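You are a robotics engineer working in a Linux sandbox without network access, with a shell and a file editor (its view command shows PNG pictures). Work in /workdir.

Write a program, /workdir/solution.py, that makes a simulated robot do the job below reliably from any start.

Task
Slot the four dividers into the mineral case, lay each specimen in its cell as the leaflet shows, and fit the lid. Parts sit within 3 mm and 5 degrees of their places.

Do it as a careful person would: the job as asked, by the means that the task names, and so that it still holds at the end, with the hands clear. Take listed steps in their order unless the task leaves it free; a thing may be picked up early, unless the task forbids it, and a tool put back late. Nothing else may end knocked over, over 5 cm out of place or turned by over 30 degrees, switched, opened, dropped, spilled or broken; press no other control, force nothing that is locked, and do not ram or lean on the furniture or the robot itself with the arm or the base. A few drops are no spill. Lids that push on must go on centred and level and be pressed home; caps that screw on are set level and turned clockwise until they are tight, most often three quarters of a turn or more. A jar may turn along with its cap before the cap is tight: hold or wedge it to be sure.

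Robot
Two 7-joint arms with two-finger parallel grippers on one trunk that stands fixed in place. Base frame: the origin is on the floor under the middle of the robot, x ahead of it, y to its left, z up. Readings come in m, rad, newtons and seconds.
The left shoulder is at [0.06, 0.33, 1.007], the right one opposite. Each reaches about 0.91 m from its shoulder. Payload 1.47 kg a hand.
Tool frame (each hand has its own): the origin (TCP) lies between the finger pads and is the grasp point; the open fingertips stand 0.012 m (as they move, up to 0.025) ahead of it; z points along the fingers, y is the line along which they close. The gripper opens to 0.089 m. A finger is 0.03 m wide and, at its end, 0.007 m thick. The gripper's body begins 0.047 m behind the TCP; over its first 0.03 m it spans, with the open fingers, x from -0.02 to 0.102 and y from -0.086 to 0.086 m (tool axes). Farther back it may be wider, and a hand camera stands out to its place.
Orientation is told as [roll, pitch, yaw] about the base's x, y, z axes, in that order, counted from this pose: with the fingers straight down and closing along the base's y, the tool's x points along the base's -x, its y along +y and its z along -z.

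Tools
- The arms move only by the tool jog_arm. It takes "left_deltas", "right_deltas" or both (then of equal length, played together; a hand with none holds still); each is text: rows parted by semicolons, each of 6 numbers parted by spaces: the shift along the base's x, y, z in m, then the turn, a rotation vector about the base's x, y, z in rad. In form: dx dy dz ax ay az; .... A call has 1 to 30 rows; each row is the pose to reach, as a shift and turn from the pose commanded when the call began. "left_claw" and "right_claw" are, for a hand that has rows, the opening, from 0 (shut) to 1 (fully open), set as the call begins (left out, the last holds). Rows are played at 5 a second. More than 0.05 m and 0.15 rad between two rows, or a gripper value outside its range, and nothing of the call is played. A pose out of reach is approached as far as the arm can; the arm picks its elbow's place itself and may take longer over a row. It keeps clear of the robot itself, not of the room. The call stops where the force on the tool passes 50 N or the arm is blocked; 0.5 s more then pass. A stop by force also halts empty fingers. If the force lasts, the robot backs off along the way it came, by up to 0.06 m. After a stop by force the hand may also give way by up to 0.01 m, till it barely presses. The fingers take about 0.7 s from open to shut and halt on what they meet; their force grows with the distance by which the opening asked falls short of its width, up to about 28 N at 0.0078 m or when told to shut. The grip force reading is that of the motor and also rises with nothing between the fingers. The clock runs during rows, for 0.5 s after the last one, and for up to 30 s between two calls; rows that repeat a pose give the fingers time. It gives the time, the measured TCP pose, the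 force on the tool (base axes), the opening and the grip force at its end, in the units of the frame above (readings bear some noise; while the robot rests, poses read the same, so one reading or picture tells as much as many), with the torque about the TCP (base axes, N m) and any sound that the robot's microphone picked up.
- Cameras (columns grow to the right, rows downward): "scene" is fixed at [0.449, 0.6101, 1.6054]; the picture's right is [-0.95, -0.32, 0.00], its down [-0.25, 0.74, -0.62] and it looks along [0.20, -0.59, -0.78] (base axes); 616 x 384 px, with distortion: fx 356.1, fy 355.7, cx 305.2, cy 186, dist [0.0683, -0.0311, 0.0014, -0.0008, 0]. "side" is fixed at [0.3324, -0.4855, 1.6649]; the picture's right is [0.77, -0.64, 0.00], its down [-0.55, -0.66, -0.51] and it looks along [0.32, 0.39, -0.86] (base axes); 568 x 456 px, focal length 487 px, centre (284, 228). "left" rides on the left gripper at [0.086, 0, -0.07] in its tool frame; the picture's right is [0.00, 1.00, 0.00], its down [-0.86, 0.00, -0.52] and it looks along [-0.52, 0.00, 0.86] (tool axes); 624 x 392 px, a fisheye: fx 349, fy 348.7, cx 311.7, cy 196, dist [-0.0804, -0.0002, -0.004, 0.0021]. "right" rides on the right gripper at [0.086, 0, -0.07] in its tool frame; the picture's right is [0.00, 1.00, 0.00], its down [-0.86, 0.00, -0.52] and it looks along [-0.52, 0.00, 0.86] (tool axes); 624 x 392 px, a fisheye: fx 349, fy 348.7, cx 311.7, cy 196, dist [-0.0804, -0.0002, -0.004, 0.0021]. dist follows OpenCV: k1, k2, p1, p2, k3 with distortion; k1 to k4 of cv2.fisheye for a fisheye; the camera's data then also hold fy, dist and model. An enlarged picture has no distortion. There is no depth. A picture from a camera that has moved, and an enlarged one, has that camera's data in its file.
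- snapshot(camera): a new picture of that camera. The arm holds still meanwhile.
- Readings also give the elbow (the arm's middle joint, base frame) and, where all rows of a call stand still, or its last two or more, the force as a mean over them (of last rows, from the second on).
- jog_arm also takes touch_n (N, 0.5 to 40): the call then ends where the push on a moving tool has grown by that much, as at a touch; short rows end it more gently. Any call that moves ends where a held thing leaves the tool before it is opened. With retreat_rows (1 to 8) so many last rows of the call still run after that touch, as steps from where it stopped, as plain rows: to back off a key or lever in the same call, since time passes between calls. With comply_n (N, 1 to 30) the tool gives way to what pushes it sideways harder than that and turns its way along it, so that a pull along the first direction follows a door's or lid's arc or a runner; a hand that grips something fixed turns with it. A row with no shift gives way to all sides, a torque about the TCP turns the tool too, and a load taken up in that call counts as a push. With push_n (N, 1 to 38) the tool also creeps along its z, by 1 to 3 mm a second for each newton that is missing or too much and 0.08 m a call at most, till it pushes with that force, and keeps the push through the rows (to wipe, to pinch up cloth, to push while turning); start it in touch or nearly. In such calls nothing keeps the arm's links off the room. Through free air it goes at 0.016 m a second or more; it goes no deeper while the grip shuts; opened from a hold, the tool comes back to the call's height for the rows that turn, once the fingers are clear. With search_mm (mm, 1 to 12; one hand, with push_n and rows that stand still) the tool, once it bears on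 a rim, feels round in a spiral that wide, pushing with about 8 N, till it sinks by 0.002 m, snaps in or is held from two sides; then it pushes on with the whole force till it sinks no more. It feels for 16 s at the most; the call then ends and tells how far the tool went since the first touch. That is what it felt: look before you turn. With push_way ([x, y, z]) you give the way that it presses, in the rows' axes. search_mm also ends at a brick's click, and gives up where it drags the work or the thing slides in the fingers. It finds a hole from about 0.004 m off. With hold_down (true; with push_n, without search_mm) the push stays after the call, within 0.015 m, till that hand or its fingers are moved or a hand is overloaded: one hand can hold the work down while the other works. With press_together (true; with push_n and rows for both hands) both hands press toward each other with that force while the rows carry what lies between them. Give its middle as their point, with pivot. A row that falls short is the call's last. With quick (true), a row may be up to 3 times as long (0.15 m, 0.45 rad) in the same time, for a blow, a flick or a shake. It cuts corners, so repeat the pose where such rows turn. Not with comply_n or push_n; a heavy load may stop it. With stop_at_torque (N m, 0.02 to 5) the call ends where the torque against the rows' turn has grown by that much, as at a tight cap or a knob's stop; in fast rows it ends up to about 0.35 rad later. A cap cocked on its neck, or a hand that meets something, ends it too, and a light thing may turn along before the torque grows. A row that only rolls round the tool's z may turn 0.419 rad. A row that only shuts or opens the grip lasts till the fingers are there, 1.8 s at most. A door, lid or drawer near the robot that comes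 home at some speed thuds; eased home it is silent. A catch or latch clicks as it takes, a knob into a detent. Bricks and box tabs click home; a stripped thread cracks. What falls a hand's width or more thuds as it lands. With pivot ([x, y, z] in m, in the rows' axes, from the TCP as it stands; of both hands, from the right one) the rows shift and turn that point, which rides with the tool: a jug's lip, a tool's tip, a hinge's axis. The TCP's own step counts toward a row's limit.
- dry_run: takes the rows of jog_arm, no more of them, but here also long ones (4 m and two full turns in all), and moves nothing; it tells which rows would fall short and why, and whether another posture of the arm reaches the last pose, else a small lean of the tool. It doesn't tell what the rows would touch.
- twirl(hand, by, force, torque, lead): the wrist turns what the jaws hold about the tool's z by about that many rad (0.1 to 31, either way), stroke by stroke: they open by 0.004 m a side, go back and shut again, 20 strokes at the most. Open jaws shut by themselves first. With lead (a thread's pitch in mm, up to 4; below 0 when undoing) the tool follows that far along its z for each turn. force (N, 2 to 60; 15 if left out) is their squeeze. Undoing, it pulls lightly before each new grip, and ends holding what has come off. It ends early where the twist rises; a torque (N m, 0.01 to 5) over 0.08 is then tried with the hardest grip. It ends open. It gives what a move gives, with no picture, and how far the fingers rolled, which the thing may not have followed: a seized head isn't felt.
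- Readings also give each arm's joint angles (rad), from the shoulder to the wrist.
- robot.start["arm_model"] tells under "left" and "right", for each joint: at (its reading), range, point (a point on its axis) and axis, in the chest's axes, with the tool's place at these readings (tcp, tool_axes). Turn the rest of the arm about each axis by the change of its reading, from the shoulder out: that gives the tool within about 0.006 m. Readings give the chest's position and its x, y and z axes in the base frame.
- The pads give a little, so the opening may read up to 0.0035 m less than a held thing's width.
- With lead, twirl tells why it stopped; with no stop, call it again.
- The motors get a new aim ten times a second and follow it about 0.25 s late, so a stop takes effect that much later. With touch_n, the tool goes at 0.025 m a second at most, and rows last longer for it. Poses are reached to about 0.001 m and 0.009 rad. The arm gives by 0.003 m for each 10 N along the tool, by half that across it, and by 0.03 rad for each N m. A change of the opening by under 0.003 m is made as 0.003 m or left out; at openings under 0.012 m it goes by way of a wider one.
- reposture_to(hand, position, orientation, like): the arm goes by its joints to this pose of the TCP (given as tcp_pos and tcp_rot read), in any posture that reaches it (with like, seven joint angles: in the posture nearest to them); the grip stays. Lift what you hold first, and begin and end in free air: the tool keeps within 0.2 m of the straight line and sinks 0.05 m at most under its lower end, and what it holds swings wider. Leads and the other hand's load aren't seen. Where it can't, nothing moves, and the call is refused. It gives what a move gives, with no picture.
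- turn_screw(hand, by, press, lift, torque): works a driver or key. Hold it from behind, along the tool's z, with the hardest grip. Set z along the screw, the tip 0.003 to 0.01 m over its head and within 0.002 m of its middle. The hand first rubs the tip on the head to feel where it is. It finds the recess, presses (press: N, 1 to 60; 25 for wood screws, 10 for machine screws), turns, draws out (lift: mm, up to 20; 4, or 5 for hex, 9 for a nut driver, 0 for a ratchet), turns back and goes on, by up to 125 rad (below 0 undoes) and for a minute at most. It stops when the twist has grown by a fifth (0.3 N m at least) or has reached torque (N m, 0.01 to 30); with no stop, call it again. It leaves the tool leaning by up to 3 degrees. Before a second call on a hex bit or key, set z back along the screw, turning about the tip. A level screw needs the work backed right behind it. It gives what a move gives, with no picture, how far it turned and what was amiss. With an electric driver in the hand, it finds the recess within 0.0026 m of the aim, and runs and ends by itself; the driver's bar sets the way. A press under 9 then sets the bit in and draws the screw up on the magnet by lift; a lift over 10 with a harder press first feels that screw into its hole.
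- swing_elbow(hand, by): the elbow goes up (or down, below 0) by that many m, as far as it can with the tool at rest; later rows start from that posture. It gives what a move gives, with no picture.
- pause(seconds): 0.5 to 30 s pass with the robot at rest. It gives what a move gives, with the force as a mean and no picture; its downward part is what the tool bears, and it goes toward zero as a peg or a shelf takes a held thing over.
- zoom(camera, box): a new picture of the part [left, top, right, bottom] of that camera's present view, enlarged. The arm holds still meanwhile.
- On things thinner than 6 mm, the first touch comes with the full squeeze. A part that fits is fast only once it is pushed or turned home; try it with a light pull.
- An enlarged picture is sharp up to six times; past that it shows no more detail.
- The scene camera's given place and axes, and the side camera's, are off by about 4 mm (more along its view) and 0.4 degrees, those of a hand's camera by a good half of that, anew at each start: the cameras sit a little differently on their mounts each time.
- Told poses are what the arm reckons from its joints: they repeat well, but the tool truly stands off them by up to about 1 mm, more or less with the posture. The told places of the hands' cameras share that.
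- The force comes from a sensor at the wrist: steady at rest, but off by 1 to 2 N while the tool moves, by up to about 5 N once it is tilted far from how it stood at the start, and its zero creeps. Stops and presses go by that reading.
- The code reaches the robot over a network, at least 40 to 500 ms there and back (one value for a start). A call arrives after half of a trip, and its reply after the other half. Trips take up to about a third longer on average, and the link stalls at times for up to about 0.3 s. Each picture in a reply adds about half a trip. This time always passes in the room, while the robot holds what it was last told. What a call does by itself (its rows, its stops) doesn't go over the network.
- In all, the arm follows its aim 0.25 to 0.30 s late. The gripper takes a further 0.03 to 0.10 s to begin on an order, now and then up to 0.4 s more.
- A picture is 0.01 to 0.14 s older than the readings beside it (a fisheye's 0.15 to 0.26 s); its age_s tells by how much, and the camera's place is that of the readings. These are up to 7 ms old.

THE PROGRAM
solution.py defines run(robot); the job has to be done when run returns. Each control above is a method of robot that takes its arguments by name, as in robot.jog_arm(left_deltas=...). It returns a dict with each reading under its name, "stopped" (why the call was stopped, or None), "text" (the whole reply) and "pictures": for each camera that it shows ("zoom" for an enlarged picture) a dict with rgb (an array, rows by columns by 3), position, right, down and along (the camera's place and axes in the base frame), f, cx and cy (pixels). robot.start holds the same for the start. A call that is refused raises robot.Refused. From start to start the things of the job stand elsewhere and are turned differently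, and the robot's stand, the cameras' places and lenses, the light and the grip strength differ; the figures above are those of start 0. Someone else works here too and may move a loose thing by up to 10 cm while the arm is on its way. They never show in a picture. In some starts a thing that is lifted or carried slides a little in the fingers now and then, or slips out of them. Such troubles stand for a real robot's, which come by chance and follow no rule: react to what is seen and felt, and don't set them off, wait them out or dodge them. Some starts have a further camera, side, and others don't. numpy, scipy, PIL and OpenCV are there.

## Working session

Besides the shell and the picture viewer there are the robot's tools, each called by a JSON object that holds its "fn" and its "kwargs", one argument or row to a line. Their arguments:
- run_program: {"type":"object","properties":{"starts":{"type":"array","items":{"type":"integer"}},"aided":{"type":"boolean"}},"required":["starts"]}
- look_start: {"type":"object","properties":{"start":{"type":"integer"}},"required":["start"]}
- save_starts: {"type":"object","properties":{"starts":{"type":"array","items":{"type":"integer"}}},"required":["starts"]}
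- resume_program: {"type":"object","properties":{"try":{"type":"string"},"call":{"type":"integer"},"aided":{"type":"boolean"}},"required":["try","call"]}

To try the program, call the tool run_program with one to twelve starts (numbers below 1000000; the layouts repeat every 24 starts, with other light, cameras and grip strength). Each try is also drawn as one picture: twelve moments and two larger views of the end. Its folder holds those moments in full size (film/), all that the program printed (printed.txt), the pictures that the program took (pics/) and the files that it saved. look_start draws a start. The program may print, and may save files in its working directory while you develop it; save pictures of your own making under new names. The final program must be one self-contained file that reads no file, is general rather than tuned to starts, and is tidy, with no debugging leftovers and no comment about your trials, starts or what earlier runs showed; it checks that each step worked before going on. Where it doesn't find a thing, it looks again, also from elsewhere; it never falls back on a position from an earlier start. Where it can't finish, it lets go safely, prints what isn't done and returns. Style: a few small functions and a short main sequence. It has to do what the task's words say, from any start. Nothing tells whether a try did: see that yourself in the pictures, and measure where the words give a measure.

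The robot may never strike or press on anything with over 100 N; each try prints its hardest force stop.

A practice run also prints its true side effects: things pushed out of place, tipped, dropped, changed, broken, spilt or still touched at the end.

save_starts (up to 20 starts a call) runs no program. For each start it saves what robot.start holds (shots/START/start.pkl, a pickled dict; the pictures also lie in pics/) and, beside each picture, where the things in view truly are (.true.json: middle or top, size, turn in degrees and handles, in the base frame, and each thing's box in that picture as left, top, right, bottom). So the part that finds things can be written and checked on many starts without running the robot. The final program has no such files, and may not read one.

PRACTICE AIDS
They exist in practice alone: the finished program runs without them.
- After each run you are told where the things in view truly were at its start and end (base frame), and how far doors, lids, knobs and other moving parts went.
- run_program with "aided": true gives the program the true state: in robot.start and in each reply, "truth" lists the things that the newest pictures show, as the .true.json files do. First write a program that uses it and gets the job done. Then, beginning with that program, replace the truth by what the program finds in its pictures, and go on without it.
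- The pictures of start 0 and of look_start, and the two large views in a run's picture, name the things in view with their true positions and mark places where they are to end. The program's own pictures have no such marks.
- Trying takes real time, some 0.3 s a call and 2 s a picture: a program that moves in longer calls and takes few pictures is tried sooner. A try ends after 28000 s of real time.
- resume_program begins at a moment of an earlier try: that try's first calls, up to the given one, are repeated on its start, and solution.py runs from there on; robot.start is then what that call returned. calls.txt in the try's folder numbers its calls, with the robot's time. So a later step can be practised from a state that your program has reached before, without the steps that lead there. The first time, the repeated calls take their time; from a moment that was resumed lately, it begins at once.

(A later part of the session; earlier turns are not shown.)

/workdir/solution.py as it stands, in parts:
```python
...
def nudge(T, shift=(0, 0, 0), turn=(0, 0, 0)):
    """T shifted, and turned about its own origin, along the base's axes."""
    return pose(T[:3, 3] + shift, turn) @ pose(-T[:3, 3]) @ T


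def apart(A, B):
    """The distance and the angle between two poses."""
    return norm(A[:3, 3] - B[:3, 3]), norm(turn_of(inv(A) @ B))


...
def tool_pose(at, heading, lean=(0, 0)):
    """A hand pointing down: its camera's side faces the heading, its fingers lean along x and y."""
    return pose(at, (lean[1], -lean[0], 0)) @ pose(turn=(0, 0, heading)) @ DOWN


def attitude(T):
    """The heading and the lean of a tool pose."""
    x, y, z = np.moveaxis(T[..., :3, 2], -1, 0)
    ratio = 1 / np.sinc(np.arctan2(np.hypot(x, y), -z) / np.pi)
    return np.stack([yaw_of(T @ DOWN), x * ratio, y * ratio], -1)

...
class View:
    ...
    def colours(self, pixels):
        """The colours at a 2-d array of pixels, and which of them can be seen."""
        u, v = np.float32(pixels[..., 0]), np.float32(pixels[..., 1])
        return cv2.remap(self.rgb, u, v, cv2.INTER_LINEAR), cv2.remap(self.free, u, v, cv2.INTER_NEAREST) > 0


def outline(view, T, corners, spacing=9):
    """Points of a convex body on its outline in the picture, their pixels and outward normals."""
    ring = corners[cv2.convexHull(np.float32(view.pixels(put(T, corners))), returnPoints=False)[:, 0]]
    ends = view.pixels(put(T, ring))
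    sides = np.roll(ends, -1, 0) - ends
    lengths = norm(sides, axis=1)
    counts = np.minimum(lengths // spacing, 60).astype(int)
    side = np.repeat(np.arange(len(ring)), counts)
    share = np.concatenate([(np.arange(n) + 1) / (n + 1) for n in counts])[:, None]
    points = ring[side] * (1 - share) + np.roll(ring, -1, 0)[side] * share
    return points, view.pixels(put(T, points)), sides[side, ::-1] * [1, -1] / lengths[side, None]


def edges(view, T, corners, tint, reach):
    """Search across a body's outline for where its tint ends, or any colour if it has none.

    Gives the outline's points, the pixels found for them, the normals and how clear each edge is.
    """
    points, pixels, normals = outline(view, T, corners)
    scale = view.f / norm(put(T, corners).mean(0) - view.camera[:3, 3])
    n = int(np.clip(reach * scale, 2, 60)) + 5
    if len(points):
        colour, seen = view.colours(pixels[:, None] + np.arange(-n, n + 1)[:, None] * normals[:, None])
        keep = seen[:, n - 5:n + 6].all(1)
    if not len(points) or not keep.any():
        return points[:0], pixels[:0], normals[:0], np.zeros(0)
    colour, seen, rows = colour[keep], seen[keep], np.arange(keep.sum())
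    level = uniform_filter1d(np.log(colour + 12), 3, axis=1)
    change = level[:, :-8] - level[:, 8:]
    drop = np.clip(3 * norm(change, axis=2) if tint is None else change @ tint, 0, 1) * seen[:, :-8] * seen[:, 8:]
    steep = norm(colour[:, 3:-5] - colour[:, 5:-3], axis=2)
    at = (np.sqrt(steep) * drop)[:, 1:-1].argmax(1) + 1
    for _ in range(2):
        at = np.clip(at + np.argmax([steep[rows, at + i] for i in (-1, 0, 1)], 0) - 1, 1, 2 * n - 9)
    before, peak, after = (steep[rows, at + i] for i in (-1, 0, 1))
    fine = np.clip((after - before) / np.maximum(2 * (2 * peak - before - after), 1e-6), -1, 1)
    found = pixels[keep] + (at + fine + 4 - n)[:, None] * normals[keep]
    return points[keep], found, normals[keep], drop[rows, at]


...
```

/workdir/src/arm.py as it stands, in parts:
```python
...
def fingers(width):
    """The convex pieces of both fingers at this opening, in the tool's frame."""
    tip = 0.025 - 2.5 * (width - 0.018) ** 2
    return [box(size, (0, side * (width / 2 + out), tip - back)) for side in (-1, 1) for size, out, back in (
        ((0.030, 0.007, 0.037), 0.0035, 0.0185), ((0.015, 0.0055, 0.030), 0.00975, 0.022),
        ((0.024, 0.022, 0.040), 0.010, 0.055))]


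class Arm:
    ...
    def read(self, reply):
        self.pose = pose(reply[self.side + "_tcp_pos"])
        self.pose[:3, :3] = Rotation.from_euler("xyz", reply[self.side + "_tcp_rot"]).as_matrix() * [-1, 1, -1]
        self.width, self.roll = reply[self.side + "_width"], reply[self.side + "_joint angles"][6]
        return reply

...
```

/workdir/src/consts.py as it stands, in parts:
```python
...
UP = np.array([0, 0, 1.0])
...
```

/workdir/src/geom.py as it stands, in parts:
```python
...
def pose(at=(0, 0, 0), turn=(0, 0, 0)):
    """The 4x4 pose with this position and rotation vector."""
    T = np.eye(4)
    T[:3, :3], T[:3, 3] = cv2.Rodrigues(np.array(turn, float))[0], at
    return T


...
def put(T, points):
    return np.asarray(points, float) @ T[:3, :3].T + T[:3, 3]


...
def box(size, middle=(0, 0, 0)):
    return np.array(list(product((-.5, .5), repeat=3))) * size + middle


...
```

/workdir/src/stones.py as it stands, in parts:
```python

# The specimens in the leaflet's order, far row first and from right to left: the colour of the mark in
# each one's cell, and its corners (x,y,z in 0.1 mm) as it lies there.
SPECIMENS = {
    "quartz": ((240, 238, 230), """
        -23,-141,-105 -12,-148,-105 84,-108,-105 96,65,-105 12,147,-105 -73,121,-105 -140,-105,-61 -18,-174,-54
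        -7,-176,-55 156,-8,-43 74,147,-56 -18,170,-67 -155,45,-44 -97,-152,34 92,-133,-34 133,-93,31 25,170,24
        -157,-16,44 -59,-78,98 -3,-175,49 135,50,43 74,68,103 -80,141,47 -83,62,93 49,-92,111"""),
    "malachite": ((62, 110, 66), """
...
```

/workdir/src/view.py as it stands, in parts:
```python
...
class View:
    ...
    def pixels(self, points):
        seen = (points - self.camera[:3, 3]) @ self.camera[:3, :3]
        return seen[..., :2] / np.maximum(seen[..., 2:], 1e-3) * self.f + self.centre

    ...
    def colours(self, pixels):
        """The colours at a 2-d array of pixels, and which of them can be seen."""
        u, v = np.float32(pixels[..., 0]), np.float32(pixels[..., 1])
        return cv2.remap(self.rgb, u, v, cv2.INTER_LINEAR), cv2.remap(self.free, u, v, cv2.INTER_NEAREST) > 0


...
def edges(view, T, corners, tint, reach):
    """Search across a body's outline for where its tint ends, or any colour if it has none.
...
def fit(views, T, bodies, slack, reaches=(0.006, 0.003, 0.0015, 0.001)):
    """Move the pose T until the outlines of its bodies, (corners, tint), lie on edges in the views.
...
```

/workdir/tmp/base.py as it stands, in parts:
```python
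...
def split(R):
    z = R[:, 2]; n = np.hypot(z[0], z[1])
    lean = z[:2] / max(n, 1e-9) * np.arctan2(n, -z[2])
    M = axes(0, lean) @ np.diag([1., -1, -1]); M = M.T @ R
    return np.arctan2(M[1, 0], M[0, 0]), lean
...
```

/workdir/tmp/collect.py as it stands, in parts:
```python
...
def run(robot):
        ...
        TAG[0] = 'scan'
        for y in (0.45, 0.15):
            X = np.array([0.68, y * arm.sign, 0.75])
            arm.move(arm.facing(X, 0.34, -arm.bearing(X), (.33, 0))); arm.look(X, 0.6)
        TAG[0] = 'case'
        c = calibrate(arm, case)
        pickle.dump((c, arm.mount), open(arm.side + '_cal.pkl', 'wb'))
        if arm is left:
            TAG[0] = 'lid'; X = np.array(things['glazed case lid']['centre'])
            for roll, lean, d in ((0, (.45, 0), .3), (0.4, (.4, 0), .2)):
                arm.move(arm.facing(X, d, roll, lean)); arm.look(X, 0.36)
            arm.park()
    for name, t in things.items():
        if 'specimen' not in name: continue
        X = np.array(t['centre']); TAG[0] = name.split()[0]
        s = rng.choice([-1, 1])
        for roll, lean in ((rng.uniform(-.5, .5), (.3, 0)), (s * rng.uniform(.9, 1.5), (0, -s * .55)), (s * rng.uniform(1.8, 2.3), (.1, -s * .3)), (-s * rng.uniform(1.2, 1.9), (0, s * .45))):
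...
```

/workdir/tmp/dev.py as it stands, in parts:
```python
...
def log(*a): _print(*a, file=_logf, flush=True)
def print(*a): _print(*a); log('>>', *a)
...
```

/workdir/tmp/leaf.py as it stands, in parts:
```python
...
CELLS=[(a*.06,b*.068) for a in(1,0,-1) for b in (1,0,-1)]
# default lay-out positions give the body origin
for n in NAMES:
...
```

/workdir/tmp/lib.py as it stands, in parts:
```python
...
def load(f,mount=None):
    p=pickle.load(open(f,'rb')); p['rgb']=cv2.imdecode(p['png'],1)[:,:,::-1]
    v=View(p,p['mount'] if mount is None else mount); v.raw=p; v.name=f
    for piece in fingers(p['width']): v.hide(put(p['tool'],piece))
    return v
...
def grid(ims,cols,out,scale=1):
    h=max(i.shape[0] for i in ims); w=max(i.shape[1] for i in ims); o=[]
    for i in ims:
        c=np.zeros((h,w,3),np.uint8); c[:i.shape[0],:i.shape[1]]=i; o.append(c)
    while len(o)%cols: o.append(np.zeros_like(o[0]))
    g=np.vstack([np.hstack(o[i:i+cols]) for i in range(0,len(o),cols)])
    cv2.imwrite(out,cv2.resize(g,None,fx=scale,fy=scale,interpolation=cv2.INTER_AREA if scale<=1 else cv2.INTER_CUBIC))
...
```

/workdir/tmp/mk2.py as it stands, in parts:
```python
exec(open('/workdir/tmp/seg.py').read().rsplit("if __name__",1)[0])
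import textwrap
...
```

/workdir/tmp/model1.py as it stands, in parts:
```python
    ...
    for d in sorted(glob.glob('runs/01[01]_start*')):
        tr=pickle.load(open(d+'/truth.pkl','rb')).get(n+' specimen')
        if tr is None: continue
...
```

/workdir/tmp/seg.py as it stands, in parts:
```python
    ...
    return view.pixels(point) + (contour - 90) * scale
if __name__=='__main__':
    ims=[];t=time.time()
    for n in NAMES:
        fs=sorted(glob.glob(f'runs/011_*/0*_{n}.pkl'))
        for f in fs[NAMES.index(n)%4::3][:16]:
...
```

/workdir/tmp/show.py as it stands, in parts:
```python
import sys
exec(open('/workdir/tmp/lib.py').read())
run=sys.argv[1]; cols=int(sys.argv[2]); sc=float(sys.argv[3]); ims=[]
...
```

View /workdir/tmp/v1.png

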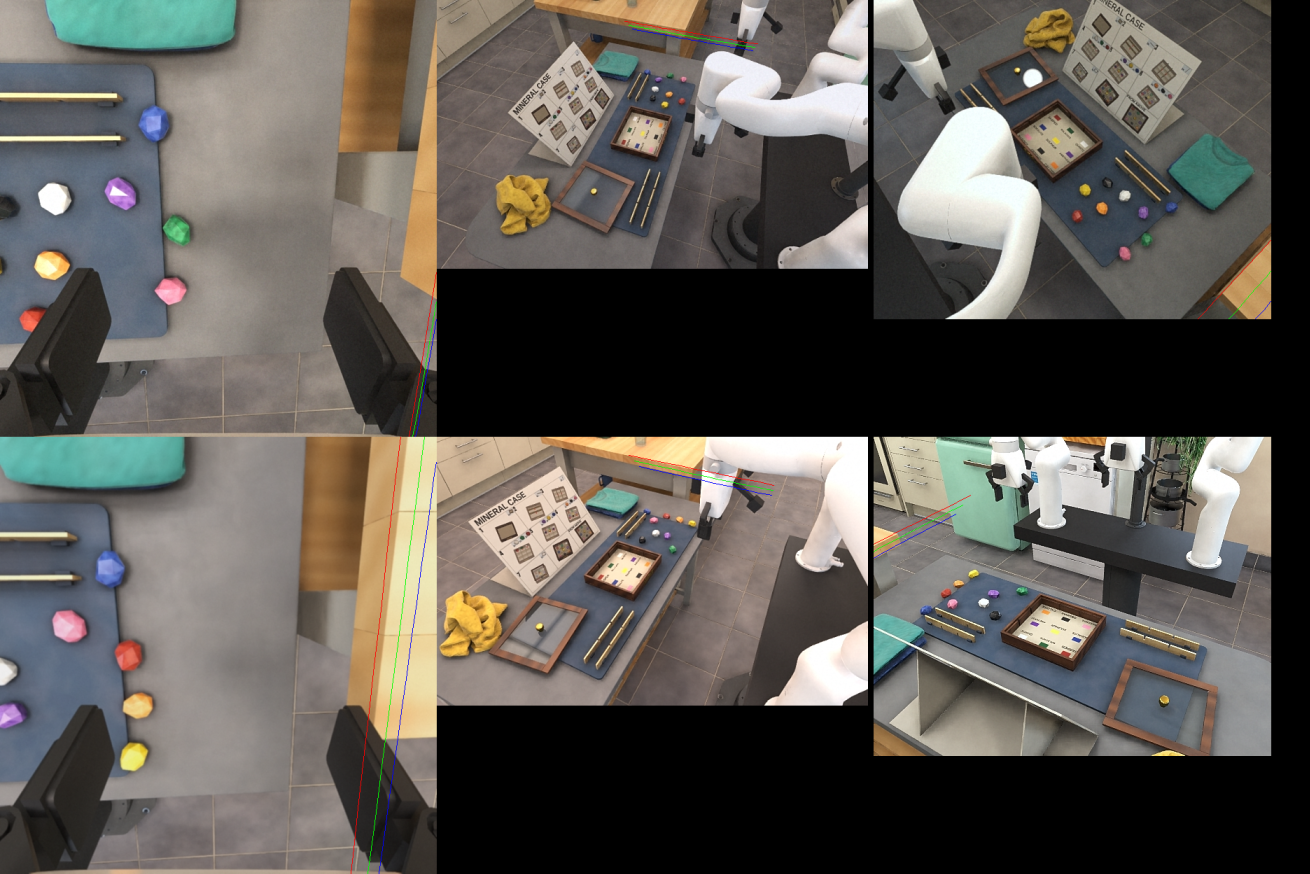

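```bash
cd /workdir; mkdir -p old; cp -r src old/src0; cat > tmp/a.py <<'E'
exec(open('/workdir/tmp/seg.py').read().rsplit("if __name__",1)[0])
WARM=np.array([2,0,-2.]); ims=[]
for r in sorted(glob.glob('runs/011_*'))[:7]:
    tr=pickle.load(open(r+'/truth.pkl','rb')); t=tr['glazed case lid']; m=pickle.load(open(r+'/left_cal.pkl','rb'))
    if t['tilt']: continue
    vs=[load(f,m[1]) for f in sorted(glob.glob(r+'/*_lid.pkl'))]
    T=pose([*t['centre'][:2],.761],np.radians(t['yaw'])*UP)
    v=vs[1]; A,s=fit([v],T,[(box((.222,.198,0)),WARM)],[.003,.003,.006,.01,.01,.02])
    p,f,n,c=edges(v,A,box((.182,.158,0)),-WARM,.003)
    ray=np.c_[(f-v.centre)/v.f,np.ones(len(f))]@(inv(A)@v.camera)[:3,:3].T; o=(inv(A)@v.camera)[:3,3]; X=o-ray*o[2]/ray[:,2:]
    print(r[-7:],[round(np.median(X[abs(p[:,a]-sg*h)<1e-5,a])*1e3,1) for a,h in((0,.091),(1,.079)) for sg in(-1,1)],o.round(3))
v=load('runs/012_start0/008_hover.pkl'); T=pose([.59031,.27016,.748],[0,0,-1.5738])
g=np.dstack(np.meshgrid(np.arange(-550,550),np.arange(-100,100)))*2e-4
for v in (v,load('runs/012_start0/006_div.pkl'),load('runs/012_start0/013_div.pkl'),load('runs/012_start0/014_div.pkl')):
    c,_=v.colours(v.pixels(put(T,np.dstack([g,g[...,0]*0+.006])))); im=np.uint8(np.clip(c[...,::-1]*1.5,0,255)).copy()
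    for k in range(-100,101,10): cv2.line(im,(550+k*5,0),(550+k*5,8),(0,255,255)); 
    for k in range(-20,21,5): cv2.line(im,(0,100+k*5),(8,100+k*5),(0,255,255))
    ims.append(im)
grid(ims,1,'tmp/v1.png',1)
E
python3 tmp/a.py
```

```text
_start1 [np.float64(-91.8), np.float64(91.8), np.float64(-79.5), np.float64(80.1)] [-0.036  0.027  0.193]
start10 [np.float64(-91.5), np.float64(91.6), np.float64(-78.5), np.float64(79.5)] [-0.023 -0.036  0.199]
start11 [np.float64(-91.7), np.float64(91.5), np.float64(-79.5), np.float64(79.9)] [-0.041  0.021  0.2  ]
start16 [np.float64(-91.8), np.float64(91.9), np.float64(-80.1), np.float64(79.7)] [ 0.027 -0.037  0.204]
_start3 [np.float64(-91.6), np.float64(91.5), np.float64(-79.5), np.float64(79.9)] [-0.034  0.031  0.196]
_start4 [np.float64(-91.7), np.float64(91.1), np.float64(-80.3), np.float64(79.7)] [ 0.042 -0.019  0.2  ]
```

View /workdir/tmp/v1.png

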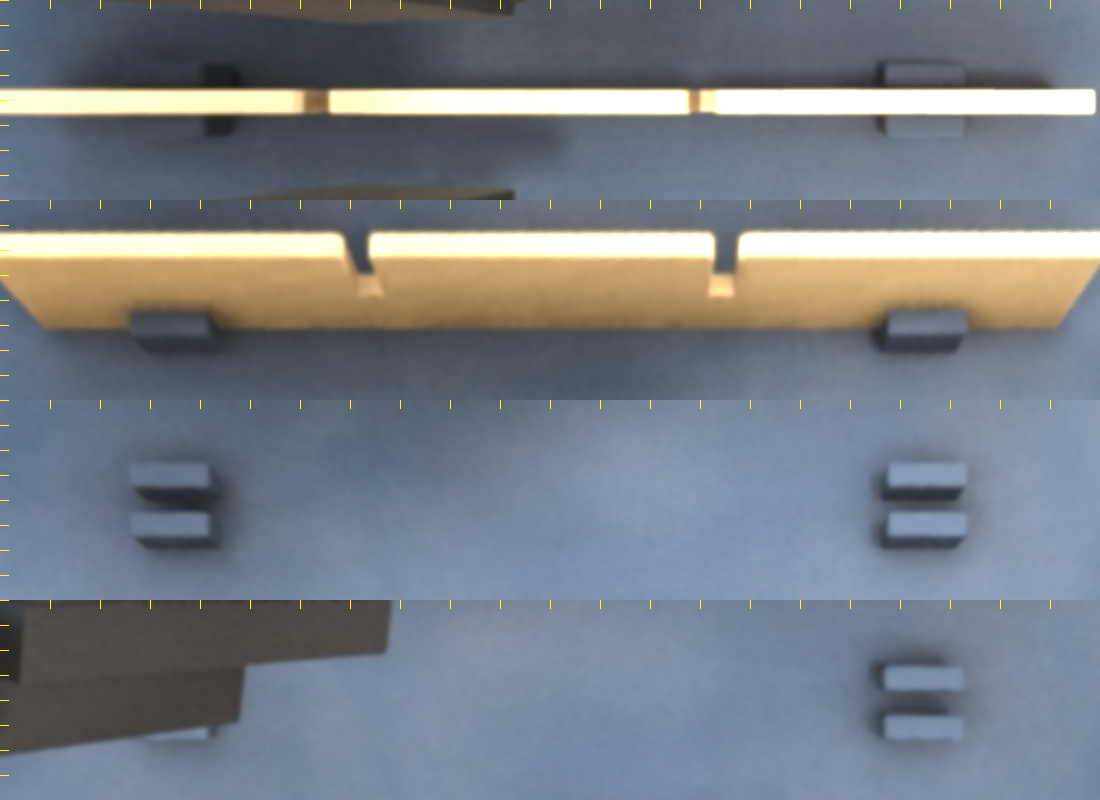

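```bash
cd /workdir; cat > src/head.py <<'E'
"""Fit the dividers, the specimens and the lid into the mineral case.

Every part goes the same way: it is found and measured with the hand cameras, gripped, measured again
in the hand, lowered by touch and looked at in its place. Lengths are in m, poses are 4x4 matrices.
"""
from copy import copy
from itertools import product

import cv2
import numpy as np
from numpy.linalg import inv, norm
from scipy.ndimage import uniform_filter1d
from scipy.optimize import least_squares
from scipy.spatial import ConvexHull
from scipy.spatial.transform import Rotation
E
cat > src/consts.py <<'E'

UP = np.array([0, 0, 1.0])
DOWN = np.diag([1.0, -1, -1, 1])
OPEN = 0.089                  # the gripper's full opening
BOARD = 0.748                 # height of the craft board's top; the table is 8 mm lower
FLOOR, RIM = 0.0085, 0.039    # the case's floor and rim above the board
WARM = np.array([2, 0, -2.0])  # the step in log colour from the board or the table to wood
RANDOM = np.random.default_rng(0)

COLOURS = {
    "board": (87, 97, 115), "table": (157, 150, 149), "lining": (235, 224, 200), "frame": (150, 105, 85),
    "divider": (235, 212, 155), "quartz": (240, 236, 232), "malachite": (85, 160, 108), "jasper": (205, 85, 68),
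    "amethyst": (170, 115, 195), "sulphur": (238, 222, 90), "sodalite": (105, 120, 190),
    "calcite": (245, 185, 110), "obsidian": (60, 55, 52), "rhodonite": (242, 155, 176)}
E
python3 - <<'E'
import re
s=open('/workdir/src/stones.py').read()
s=re.sub(r'\(\(\d+, \d+, \d+\), """','"""',s).replace('"""),','""",')
s=s.replace('''# The specimens in the leaflet's order, far row first and from right to left: the colour of the mark in
# each one's cell, and its corners (x,y,z in 0.1 mm) as it lies there.''','''# The specimens in the leaflet's order, far row first and from right to left, each with its corners
# (x,y,z in 0.1 mm) as the leaflet shows it lying in its cell.''')
open('/workdir/src/stones.py','w').write(s)
E
cat > src/geom.py <<'E'


# ---------------------------------------------------------------- geometry

def pose(at=(0, 0, 0), turn=(0, 0, 0)):
    """The pose with this position and rotation vector, or a stack of them."""
    at, turn = np.broadcast_arrays(np.array(at, float), np.array(turn, float))
    T = np.zeros(at.shape[:-1] + (4, 4))
    T[..., :3, :3], T[..., :3, 3], T[..., 3, 3] = Rotation.from_rotvec(turn.copy()).as_matrix(), at, 1
    return T


def turn_of(T):
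    return Rotation.from_matrix(T[..., :3, :3]).as_rotvec()


def yaw_of(T):
    return np.arctan2(T[..., 1, 0] - T[..., 0, 1], T[..., 0, 0] + T[..., 1, 1])


def put(T, points):
    return np.asarray(points, float) @ np.swapaxes(T[..., :3, :3], -1, -2) + (T[:, None, :3, 3] if T.ndim > 2 else T[:3, 3])


def nudge(T, shift=(0, 0, 0), turn=(0, 0, 0)):
    """T shifted, and turned about its own origin, along the base's axes."""
    return pose(T[..., :3, 3] + shift, turn) @ pose(-T[..., :3, 3]) @ T


def apart(A, B):
    """The distance and the angle between two poses."""
    return norm(A[:3, 3] - B[:3, 3]), norm(turn_of(inv(A) @ B))


def wrap(angle):
    return (angle + np.pi) % (2 * np.pi) - np.pi


def box(size, middle=(0, 0, 0), step=np.inf):
    """The corners of a box, or a grid of points in it."""
    counts = np.maximum(np.ceil(np.divide(size, step)), 1).astype(int) + 1
    return np.array(list(product(*(np.linspace(-.5, .5, count) for count in counts)))) * size + middle


def frame(size, width, middle):
    """The four bars of a rectangular frame."""
    return [box(np.where(axis, width, size), middle + side * (np.array(size) - width) / 2 * axis)
            for axis in np.eye(3)[:2] for side in (-1, 1)]


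def faces(corners):
    """The planes of a convex body, as rows of outward normal and offset."""
    return np.unique(ConvexHull(corners).equations.round(5), axis=0)


def clearance(points, solids):
    """How far each set of points keeps from the solids and from all that is under them, up to 2 cm."""
    gaps = np.full(points.shape[:-1], 0.02)
    for corners in solids:
        low, high = corners.min(0) - 0.02, corners.max(0) + 0.02
        near = (points < high).all(-1) & (points[..., :2] > low[:2]).all(-1)
        if near.any():
            planes = faces(np.r_[corners, corners * [1, 1, 0]])
            gaps[near] = np.minimum(gaps[near], (points[near] @ planes[:, :3].T + planes[:, 3]).max(-1))
    return gaps.min(-1)


def tool_pose(at, heading, lean=(0, 0)):
    """A hand pointing down: its camera's side faces the heading, its fingers lean along x and y."""
    return pose(at, (lean[1], -lean[0], 0)) @ pose(turn=(0, 0, heading)) @ DOWN


def attitude(T):
    """The heading and the lean of a tool pose."""
    x, y, z = np.moveaxis(T[..., :3, 2], -1, 0)
    ratio = 1 / np.sinc(np.arctan2(np.hypot(x, y), -z) / np.pi)
    return np.stack([yaw_of(T @ DOWN), x * ratio, y * ratio], -1)
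E
cat > src/view.py <<'E'


# ---------------------------------------------------------------- pictures

def camera_pose(picture):
    axes = Rotation.from_matrix(np.c_[picture["right"], picture["down"], picture["along"]])
    return pose(picture["position"], axes.as_rotvec())


def shade(colour):
    """Colours as two hue terms and a brightness, each in units of how much it varies with the light."""
    red, green, blue = np.moveaxis(np.log(np.add(colour, 12.0)), -1, 0)
    return np.stack([(red - green) / 0.1, (blue - green) / 0.1, (red + green + blue) / 0.8], -1)


def likeness(colour):
    """For each of the known colours, how likely it is that a pixel shows it."""
    miss = ((shade(colour)[..., None, :] - shade(list(COLOURS.values()))) ** 2).sum(-1)
    chance = (1 + miss / 4) ** -4
    return dict(zip(COLOURS, np.moveaxis(chance / chance.sum(-1, keepdims=True), -1, 0)))


class View:
    """An undistorted picture with the pose of its camera and the fingers that stand in it."""

    def __init__(self, picture, mount, hand):
        self.camera, self.hand = camera_pose(picture) @ mount, hand
        self.f, self.centre = picture["f"], np.array([picture["cx"], picture["cy"]]) - 0.5
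        self.rgb = cv2.GaussianBlur(picture["rgb"].astype(np.float32), (0, 0), 0.8)
        self.free = np.ones(self.rgb.shape[:2], np.uint8)

    def pixels(self, points):
        seen = (points - self.camera[:3, 3]) @ self.camera[:3, :3]
        return seen[..., :2] / np.maximum(seen[..., 2:], 1e-3) * self.f + self.centre

    def scale(self, point):
        """Pixels per metre at a point."""
        return self.f / norm(point - self.camera[:3, 3])

    def past(self, solids, points):
        """This view without the fingers and the solids that may stand between the camera and the points."""
        view = copy(self)
        view.free = self.free.copy()
        ends = np.c_[np.r_[points, self.camera[None, :3, 3]], np.ones(len(points) + 1)]
        for corners in self.hand + solids:
            if (ends @ faces(corners).T).min(0).max() < -0.003:
                hull = cv2.convexHull(self.pixels(corners).clip(-2e4, 2e4).astype(np.int32))
                cv2.fillConvexPoly(view.free, hull, 0)
                cv2.polylines(view.free, [hull], True, 0, int(0.003 * self.scale(corners.mean(0))) + 1)
        return view

    def colours(self, pixels):
        """The colours at a 2-d array of pixels, and which of them can be seen."""
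        u, v = np.float32(pixels[..., 0]), np.float32(pixels[..., 1])
        return cv2.remap(self.rgb, u, v, cv2.INTER_LINEAR), cv2.remap(self.free, u, v, cv2.INTER_NEAREST) > 0

    def tangents(self, pixels, normals):
        """The planes through the camera that touch an outline at these pixels: normals and offsets."""
        across = np.c_[normals, -((pixels - self.centre) * normals).sum(1) / self.f] @ self.camera[:3, :3].T
        across /= norm(across, axis=1, keepdims=True)
        return np.c_[across, across @ self.camera[:3, 3]]


def outline(view, T, corners):
    """Points of a convex body on its outline in the picture, their pixels and outward normals."""
    ring = corners[cv2.convexHull(np.float32(view.pixels(put(T, corners))), returnPoints=False)[:, 0]]
    ends = view.pixels(put(T, ring))
    sides = np.roll(ends, -1, 0) - ends
    lengths = norm(sides, axis=1)
    counts = np.clip(1.5 * np.sqrt(lengths) - 2, 0, 40).astype(int)
    side = np.repeat(np.arange(len(ring)), counts)
    share = np.concatenate([(np.arange(n) + 1) / (n + 1) for n in counts])[:, None]
    points = ring[side] * (1 - share) + np.roll(ring, -1, 0)[side] * share
    return points, view.pixels(put(T, points)), sides[side, ::-1] * [1, -1] / lengths[side, None]


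def edges(view, T, corners, tint, reach):
    """Search across a body's outline for where its tint ends, or any colour if it has none.

    Gives the outline's points, the pixels found for them, the normals and how clear each edge is.
    """
    points, pixels, normals = outline(view, T, corners)
    n = int(np.clip(reach * view.scale(put(T, corners).mean(0)), 2, 60)) + 5
    if len(points):
        colour, seen = view.colours(pixels[:, None] + np.arange(-n, n + 1)[:, None] * normals[:, None])
        keep = seen[:, n - 5:n + 6].all(1)
    if not len(points) or not keep.any():
        return points[:0], pixels[:0], normals[:0], np.zeros(0)
    colour, seen, rows = colour[keep], seen[keep], np.arange(keep.sum())
    level = uniform_filter1d(np.log(colour + 12), 3, axis=1)
    change = level[:, :-8] - level[:, 8:]
    drop = np.clip(3 * norm(change, axis=2) if tint is None else change @ tint, 0, 1) * seen[:, :-8] * seen[:, 8:]
    steep = norm(colour[:, 3:-5] - colour[:, 5:-3], axis=2)
    at = (np.sqrt(steep) * drop)[:, 1:-1].argmax(1) + 1
    for _ in range(2):
        at = np.clip(at + np.argmax([steep[rows, at + i] for i in (-1, 0, 1)], 0) - 1, 1, 2 * n - 9)
    before, peak, after = (steep[rows, at + i] for i in (-1, 0, 1))
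    fine = np.clip((after - before) / np.maximum(2 * (2 * peak - before - after), 1e-6), -1, 1)
    found = pixels[keep] + (at + fine + 4 - n)[:, None] * normals[keep]
    return points[keep], found, normals[keep], drop[rows, at]


def fit(views, T, marks, slack, reaches):
    """Move the pose T until the outlines of its marks, (corners, tint), lie on edges in the views.

    slack is how far T may be off, as shifts along and turns about its own axes; the cameras of all but
    the last view may be a little off too. Gives the pose and the share of outline that is borne out.
    """
    start, slack = T, np.r_[slack, np.full(3 * len(views) - 3, 0.0005), 0, 0, 0]
    step, shifts = 0 * slack, np.zeros((len(views), 3))
    for reach in reaches:
        rows = []
        for (index, view), (corners, tint) in product(enumerate(views), marks):
            points, found, normals, clear = edges(view, nudge(T, shifts[index]), corners, tint, reach)
            rows.append(np.c_[points, view.tangents(found, normals), clear, np.full(len(clear), index)])
        rows = np.vstack(rows)
        points, across, (offset, clear, index) = rows[:, :3], rows[:, 3:6], rows[:, 6:].T
        if len(points) < 12:
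            return start, 0.0
        own = (np.eye(len(views))[index.astype(int), :, None] * across[:, None]).reshape(len(points), -1)
        for _ in range(4):
            miss = (put(T, points) * across).sum(1) + own @ shifts.ravel() - offset
            slope = np.c_[across @ start[:3, :3], np.cross(points, across @ T[:3, :3]), own] * slack
            weight = (clear > 0.3) * clear / (1 + (miss / (reach / 4)) ** 2) ** 2 / (reach / 2) ** 2
            step -= np.linalg.solve(slope.T * weight @ slope + np.eye(len(step)), slope.T @ (weight * miss) + step)
            shift, turn, *shifts = (step * slack).reshape(-1, 3)
            T, shifts = start @ pose(shift, turn), np.array(shifts)
    return T, np.mean((abs(miss) < reach / 2) & (clear > 0.3))


def match(chart, stencil, yaws, step):
    """Slide a stencil, weighted rectangles (size, middle, weight), over a chart: best score and yaw per cell."""
    half = int(max(norm(np.abs(middle) + np.divide(size, 2)) for size, middle, _ in stencil) / step) + 1
    cells = np.dstack(np.mgrid[-half:half + 1, -half:half + 1]) * step
    scores = []
    for yaw in yaws:
        local = cells @ pose(turn=yaw * UP)[:2, :2]
        masks = [np.clip((np.divide(size, 2) - abs(local - middle)) / step + 0.5, 0, 1).prod(-1) for size, middle, _ in stencil]
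        kernel = sum(mask / mask.sum() * weight for mask, (_, _, weight) in zip(masks, stencil))
        scores.append(cv2.filter2D(np.float32(chart), -1, kernel, borderType=cv2.BORDER_CONSTANT))
    return np.max(scores, 0), np.take(yaws, np.argmax(scores, 0))


class Chart:
    """Several views laid together as one map of the table, seen from straight above."""
    step = 0.002
    cells = np.stack(np.meshgrid(np.arange(0.42, 0.94, step), np.arange(-0.76, 0.7, step), [BOARD + 0.018],
                                 indexing="ij"), -1)[:, :, 0]

    def __init__(self, views):
        sights = [view.past([], self.cells[0, :1]).colours(view.pixels(self.cells)) for view in views]
        count = np.maximum(sum(seen for _, seen in sights), 1)
        maps = [(likeness(colour), seen) for colour, seen in sights]
        self.maps = {name: sum(like[name] * seen for like, seen in maps) / count for name in COLOURS}

    def find(self, part, taken):
        """The pose at which the part matches best, away from the solids that are taken, or None."""
        score, yaw = match(self.maps[part.colour], part.stencil, part.yaws, self.step)
        for corners in taken:
            hull = cv2.convexHull(np.int32((corners - self.cells[0, 0])[:, 1::-1] / self.step))
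            cv2.fillConvexPoly(score, hull, 0)
        best = np.unravel_index(score.argmax(), score.shape)
        self.score = score[best]
        return pose([*self.cells[best][:2], BOARD + part.height], yaw[best] * UP) if score[best] > 0.1 else None
E
cat > src/kit.py <<'E'


# ---------------------------------------------------------------- the parts

class Part:
    """A rigid thing: its convex solids, what shows of it, its places in the case and where it was last seen."""
    yaws = np.radians(np.arange(-90, 90, 2))
    distance, span = 0.26, 0.34               # how it is looked at
    slack = (0.01, 0.01, 0.01, 0.05, 0.05, 0.05)
    reaches = (0.012, 0.006, 0.003, 0.0015, 0.001)
    pose, seated = None, False

    def bodies(self):
        return [] if self.pose is None else [put(self.pose, corners) for corners in self.solids]

    def screens(self):
        """The solids that hide what is behind them."""
        return self.bodies()

    def guesses(self, views):
        return [self.pose]

    def measure(self, views):
        """The pose that explains the views best, and how well."""
        return max((fit(views, T, self.marks, self.slack, self.reaches) for T in self.guesses(views)),
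                   key=lambda result: result[1])


class Board(Part):
    """The craft board, with the table, the leaflet behind it and the bench on its right."""
    name, colour, height = "board", "board", 0.0
    stencil = [((0.32, 0.78), (0, 0), 1.4), ((0.35, 0.81), (0, 0), -1.4)]
    stencil = [((0.32, 0.78), (0, 0), 2), ((0.38, 0.84), (0, 0), -1.8)]
    slack = (0.02, 0.02, 0.001, 0.001, 0.001, 0.05)
    marks = [(box((0.32, 0.78, 0.008), (0, 0, -0.004)), -3 * WARM)]
    solids = [marks[0][0], box((2, 2, 0.01), (0, 0, -0.013)), box((0.8, 0.4, 0.18), (0.28, -0.78, 0.08)),
              np.r_[box((0.2, 1.1, 0), (0.29, 0, 0)), box((0.05, 0.5, 0), (0.37, 0, 0.28))]]

    def screens(self):
        return []


class Case(Part):
    name, colour, height = "case", "lining", 0.0
    cells = list(product((0.06, 0, -0.06), (-0.068, 0, 0.068)))
    stencil = [((0.176, 0.2), (0, 0), 2), ((0.24, 0.264), (0, 0), -2)]
    slack = (0.01, 0.01, 0.008, 0.02, 0.02, 0.05)
    solids = frame((0.198, 0.222, RIM), 0.011, (0, 0, RIM / 2)) + [box((0.198, 0.222, FLOOR), (0, 0, FLOOR / 2))]

    def __init__(self):
        self.marks = [(box((0.198, 0.222, RIM), (0, 0, RIM / 2)), WARM)]
        for name, cell in list(zip(SPECIMENS, self.cells))[1:]:
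            step = np.log(np.add(COLOURS[name], 12) / np.add(COLOURS["lining"], 12))
            self.marks.append((box((0.0141, 0.0238, 0), (*cell, 0.009)), 1.5 * step / (step @ step)))

    def guesses(self, views):
        return [self.pose @ pose(turn=turn * UP) for turn in (0, np.pi)]


class Divider(Part):
    colour, height = "divider", 0.012
    slack = (0.01, 0.01, 0.01, 0.3, 0.1, 0.05)

    def __init__(self, name, length, middle, yaw):
        self.name, self.length = name, length
        self.places = [pose((*middle, FLOOR + self.height), (yaw + turn) * UP) for turn in (0, np.pi)]
        self.solids = [box((length, 0.004, 0.024))]
        self.marks = [(self.solids[0], None), (box((length, 0.004, 0), (0, 0, 0.012)), None)]
        self.stencil = [((length, 0.006), (0, 0), 0.7), ((length, 0.024), (0, 0), 0.3)] + [
            piece for side in (-1, 1) for piece in (
                ((length, 0.004), (0, side * 0.02), -0.5), ((0.01, 0.008), (side * (length / 2 - 0.007), 0), 0.25),
                ((0.01, 0.008), (side * (length / 2 + 0.008), 0), -0.25))]

    def guesses(self, views):
        return [self.pose] + [nudge(self.pose, rise * UP) @ pose((0, across, 0), (roll, 0, 0)) for rise, across, roll in
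                              product((-0.008, 0.005, 0.028), (-0.005, 0.005), np.arange(4) * np.pi / 4)]


class Lid(Part):
    name, colour, height = "lid", "frame", 0.013
    places = [pose((0, 0, RIM + 0.008), turn * UP) for turn in (0, np.pi)]
    stencil = [((0.198, 0.222), (0, 0), 6.5), ((0.16, 0.184), (0, 0), -3.2), ((0.22, 0.244), (0, 0), -3.3)]
    slack = (0.01, 0.01, 0.01, 0.1, 0.1, 0.05)
    solids = [box((0.198, 0.222, 0.013), (0, 0, -0.0065)), box((0.02, 0.02, 0.02), (0, 0, 0.01))]
    marks = [(box((0.198, 0.222, 0.008), (0, 0, -0.004)), WARM), (box((0.1594, 0.1834, 0)), -WARM)]

    def screens(self):
        bars = frame((0.198, 0.222, 0.013), 0.02, (0, 0, -0.0065))
        return [] if self.pose is None else [put(self.pose, corners) for corners in bars + self.solids[1:]]

    def guesses(self, views):
        return [nudge(self.pose, rise * UP, turn * UP) for rise in (0, 0.035) for turn in (0, np.pi / 2)]


class Specimen(Part):
    height, yaws = 0.0105, [0.0]
    distance, span = 0.19, 0.1
    stencil = [((0.026, 0.026), (0, 0), 1.5), ((0.056, 0.056), (0, 0), -1.5)]
    slack = (0.004, 0.004, 0.004, 0.15, 0.15, 0.2)
    reaches = (0.003, 0.0015, 0.001, 0.0007, 0.0005)
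    turns = np.r_[Rotation.from_rotvec(np.outer(np.arange(0, 6.28, 0.05), UP)).as_matrix(),
                  Rotation.random(30000, random_state=1).as_matrix()]

    def __init__(self, name, cell):
        self.name = self.colour = name
        self.places = [pose((cell[0] + 0.003, cell[1], FLOOR + self.height))]
        self.solids = [np.array([corner.split(",") for corner in SPECIMENS[name].split()], float) / 1e4]
        self.marks = [(self.solids[0], None)]

    def silhouette(self, view):
        """The planes that touch the specimen's outline, where its colour shows near its last place."""
        scale = view.scale(self.pose[:3, 3])
        grid = np.dstack(np.mgrid[-30:31, -30:31]) * 0.001
        colour, seen = view.colours(view.pixels(self.pose[:3, 3]) + grid * scale)
        score = cv2.GaussianBlur(likeness(colour)[self.colour] * seen, (0, 0), 7) - 3 * norm(grid, axis=2)
        middle = view.pixels(self.pose[:3, 3]) + grid.reshape(-1, 2)[score.argmax()] * scale
        grid = np.dstack(np.meshgrid(np.arange(-90, 91), np.arange(-90, 91))) * 0.0003
        colour, seen = view.colours(middle + grid * scale)
        radius, level = norm(grid, axis=2), np.log(colour + 12)
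        labels = np.uint8(np.select([radius < 0.005, ~seen, radius < 0.014, radius < 0.025], [1, 0, 3, 2]))
        grey = level.mean(2, keepdims=True)
        cv2.grabCut(np.uint8(np.clip(128 + 45 * (grey - 4.5) + 170 * (level - grey), 0, 255)), labels, None,
                    np.zeros((1, 65)), np.zeros((1, 65)), 3, cv2.GC_INIT_WITH_MASK)
        inside = cv2.morphologyEx(labels & 1, cv2.MORPH_OPEN, cv2.getStructuringElement(cv2.MORPH_ELLIPSE, (7, 7)))
        blobs = cv2.connectedComponents(inside)[1]
        pixels = middle + grid[blobs == blobs[90, 90]] * scale
        normals = pose(turn=np.outer(np.arange(0, 6.28, 0.2), UP))[:, :2, 0]
        return view.tangents(pixels[(pixels @ normals.T).argmax(0)], normals)

    def guesses(self, views):
        """The last pose, and the turns of the specimen that best fill its silhouettes."""
        planes = np.vstack([self.silhouette(view) for view in views])
        across, offset = planes[:, :3], planes[:, 3] - planes[:, :3] @ self.pose[:3, 3]
        gaps = offset - np.vstack([(across @ turns @ self.solids[0].T).max(2) for turns in np.array_split(self.turns, 20)])
        shifts = gaps @ across @ inv(across.T @ across + 0.02 * np.eye(3))
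        miss = np.minimum(abs(gaps - shifts @ across.T), 0.001).mean(1)
        best = np.r_[np.argsort(miss[:126])[:2], np.argsort(miss)[:8]]
        return [self.pose, *pose(self.pose[:3, 3] + shifts[best], Rotation.from_matrix(self.turns[best]).as_rotvec())]
E
cat > tmp/lib.py <<'E'
import pickle,os,time,glob,sys
for f in ('head','consts','stones','geom','view','kit','arm'): exec(open(f'/workdir/src/{f}.py').read())
np.set_printoptions(suppress=True, linewidth=200, legacy='1.25')
def load(f,mount=None):
    p=pickle.load(open(f,'rb')); p['rgb']=cv2.imdecode(p['png'],1)[:,:,::-1]
    v=View(p,p['mount'] if mount is None else mount,[put(p['tool'],piece) for piece in fingers(p['width'])]); v.raw=p; v.name=f
    return v
def bgr(v): return np.ascontiguousarray(v.raw['rgb'][:,:,::-1])
def grid(ims,cols,out,scale=1):
    h=max(i.shape[0] for i in ims); w=max(i.shape[1] for i in ims); o=[]
    for i in ims:
        c=np.zeros((h,w,3),np.uint8); c[:i.shape[0],:i.shape[1]]=i; o.append(c)
    while len(o)%cols: o.append(np.zeros_like(o[0]))
    g=np.vstack([np.hstack(o[i:i+cols]) for i in range(0,len(o),cols)])
    cv2.imwrite(out,cv2.resize(g,None,fx=scale,fy=scale,interpolation=cv2.INTER_AREA if scale<=1 else cv2.INTER_CUBIC))
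def label(im,t,s=0.8): cv2.putText(im,t,(4,int(28*s)),0,s,(0,255,255),2 if s>.7 else 1,cv2.LINE_AA); return im
def draw(v,T,bodies,reach=0.001,im=None,pts=True):
    if im is None:
        im=bgr(v); im[v.free==0]//=2
    for c,t in bodies:
        h=cv2.convexHull((v.pixels(put(T,c))*16).clip(-1e6,1e6).astype(np.int32))
        cv2.polylines(im,[h],True,(0,255,0),1,cv2.LINE_AA,4)
        if pts:
            _,f,n,cl=edges(v,T,c,t,reach)
            for q,k in zip(f,cl): cv2.circle(im,tuple((q*16).astype(int)),24,(0,0,255) if k>.3 else (255,0,255),-1,cv2.LINE_AA,4)
    return im
def kit():
    return [Board(),Case(),Lid(),Divider('long divider 1',.207,(.03,0),np.pi/2),Divider('long divider 2',.207,(-.03,0),np.pi/2),Divider('short divider 1',.183,(0,.034),0),Divider('short divider 2',.183,(0,-.034),0)]+[Specimen(n,c) for n,c in zip(SPECIMENS,Case.cells)]
E
cat > tmp/t_coarse.py <<'E'
exec(open('/workdir/tmp/lib.py').read())
ims=[]
for r in sorted(glob.glob('runs/011_*'))+['runs/010_start0']:
    tr=pickle.load(open(r+'/truth.pkl','rb')); t0=time.time()
    vs=[load(f,pickle.load(open(r+f"/{load(f).raw['side']}_cal.pkl",'rb'))[1]) for f in sorted(glob.glob(r+'/*_scan.pkl'))]
    ch=Chart(vs); taken=[]; out=[]
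    for p in kit():
        p.pose=ch.find(p,taken); key=p.name.rstrip(' 12')
        if p.pose is None: out.append(p.name+' NONE'); continue
        ts=[t for n,t in tr.items() if key in n and not (key=='case' and 'lid' in n)]; s=''
        if not isinstance(p,Specimen):
            T,s=p.measure([v.past([],p.bodies()[0]) for v in vs]); s='/%.1f(%.2f,t%.0f)'%(min(norm(T[:2,3]-t['centre'][:2]) for t in ts)*1e3,s,np.degrees(np.arccos(T[2,2])))
        out.append('%s %.2f %.0f%s'%(p.name[:4],ch.score,min(norm(p.pose[:2,3]-t['centre'][:2]) for t in ts)*1e3,s))
        if s: p.pose=T
        if p.name!='board': taken+=[np.r_[b+[.01,.01,0],b-[.01,.01,0]] for b in p.bodies()]
    print(r[-7:],round(time.time()-t0),'|'.join(out))
E
python3 tmp/t_coarse.py
```

```text
_start1 12 boar 0.19 11/1.5(0.66,t0)|case 0.34 3/1.1(0.76,t0)|lid 0.78 2/0.4(0.69,t0)|long 0.35 446/445.7(0.18,t2)|long 0.35 2/1.2(0.94,t1)|shor 0.35 114/113.4(0.14,t88)|shor 0.32 125/120.3(0.17,t5)|quar 0.58 2|mala 0.90 5|jasp 1.03 3|amet 0.98 4|sulp 0.75 636|soda 0.80 3|calc 0.58 382|obsi 0.91 2|rhod 0.43 11
start10 11 boar 0.26 11/1.7(0.46,t0)|case 0.32 5/0.6(0.86,t0)|lid 0.76 1/0.5(0.72,t0)|long 0.49 563/563.1(0.92,t9)|long 0.48 953/942.2(0.69,t52)|shor 0.51 0/0.8(0.97,t3)|shor 0.31 450/458.7(0.26,t0)|quar 0.65 0|mala 1.00 1|jasp 0.94 5|amet 0.81 8|sulp 0.77 667|soda 1.05 1|calc 0.74 430|obsi 0.69 2|rhod 0.49 4
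start11 12 boar 0.23 9/2.1(0.48,t0)|case 0.33 6/0.3(0.85,t0)|lid 0.79 1/1.4(0.80,t0)|long 0.67 548/551.1(0.84,t3)|long 0.63 585/582.9(0.85,t10)|shor 0.44 586/587.2(0.97,t147)|shor 0.33 20/11.8(0.22,t82)|quar 0.42 4|mala 0.93 4|jasp 0.94 2|amet 0.66 4|sulp 1.00 4|soda 0.77 1|calc 0.62 502|obsi 0.73 3|rhod 0.53 4
start16 12 boar 0.21 8/0.7(0.64,t0)|case 0.20 3/0.5(0.91,t0)|lid 0.68 1/0.4(0.59,t1)|long 0.60 3/1.2(0.88,t2)|long 0.56 550/550.0(0.81,t11)|shor 0.64 0/3.5(0.95,t18)|shor 0.44 574/572.2(0.89,t20)|quar 0.16 5|mala 0.98 2|jasp 1.02 6|amet 0.99 4|sulp 0.94 1|soda 0.82 5|calc 0.80 3|obsi 0.66 1174|rhod 0.90 4Traceback (most recent call last):
  File "/workdir/tmp/t_coarse.py", line 12, in <module>
    T,s=p.measure([v.past([],p.bodies()[0]) for v in vs]); s='/%.1f(%.2f,t%.0f)'%(min(norm(T[:2,3]-t['centre'][:2]) for t in ts)*1e3,s,np.degrees(np.arccos(T[2,2])))
                                                                                  ~~~^^^^^^^^^^^^^^^^^^^^^^^^^^^^^^^^^^^^^^^^^^^
ValueError: min() iterable argument is empty
```

```bash
cd /workdir; cat > tmp/t_chart.py <<'E'
exec(open('/workdir/tmp/lib.py').read())
ims=[]
for r in ['runs/011_start1','runs/011_start11','runs/011_start16']:
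    vs=[load(f,pickle.load(open(r+f"/{load(f).raw['side']}_cal.pkl",'rb'))[1]) for f in sorted(glob.glob(r+'/*_scan.pkl'))]
    ch=Chart(vs); s=[v.past([],ch.cells[0,:1]).colours(v.pixels(ch.cells)) for v in vs]
    ims.append(np.uint8(sum(c*m[...,None] for c,m in s)/np.maximum(sum(m for c,m in s),1)[...,None])[::-1,::-1,::-1].copy())
    ims.append(np.uint8(255*np.dstack([ch.maps['lining'],ch.maps['divider'],ch.maps['calcite']+ch.maps['sulphur']]))[::-1,::-1].copy())
grid(ims,2,'tmp/v1.png',.9)
E
python3 tmp/t_chart.py
```

```text
(no output)
```

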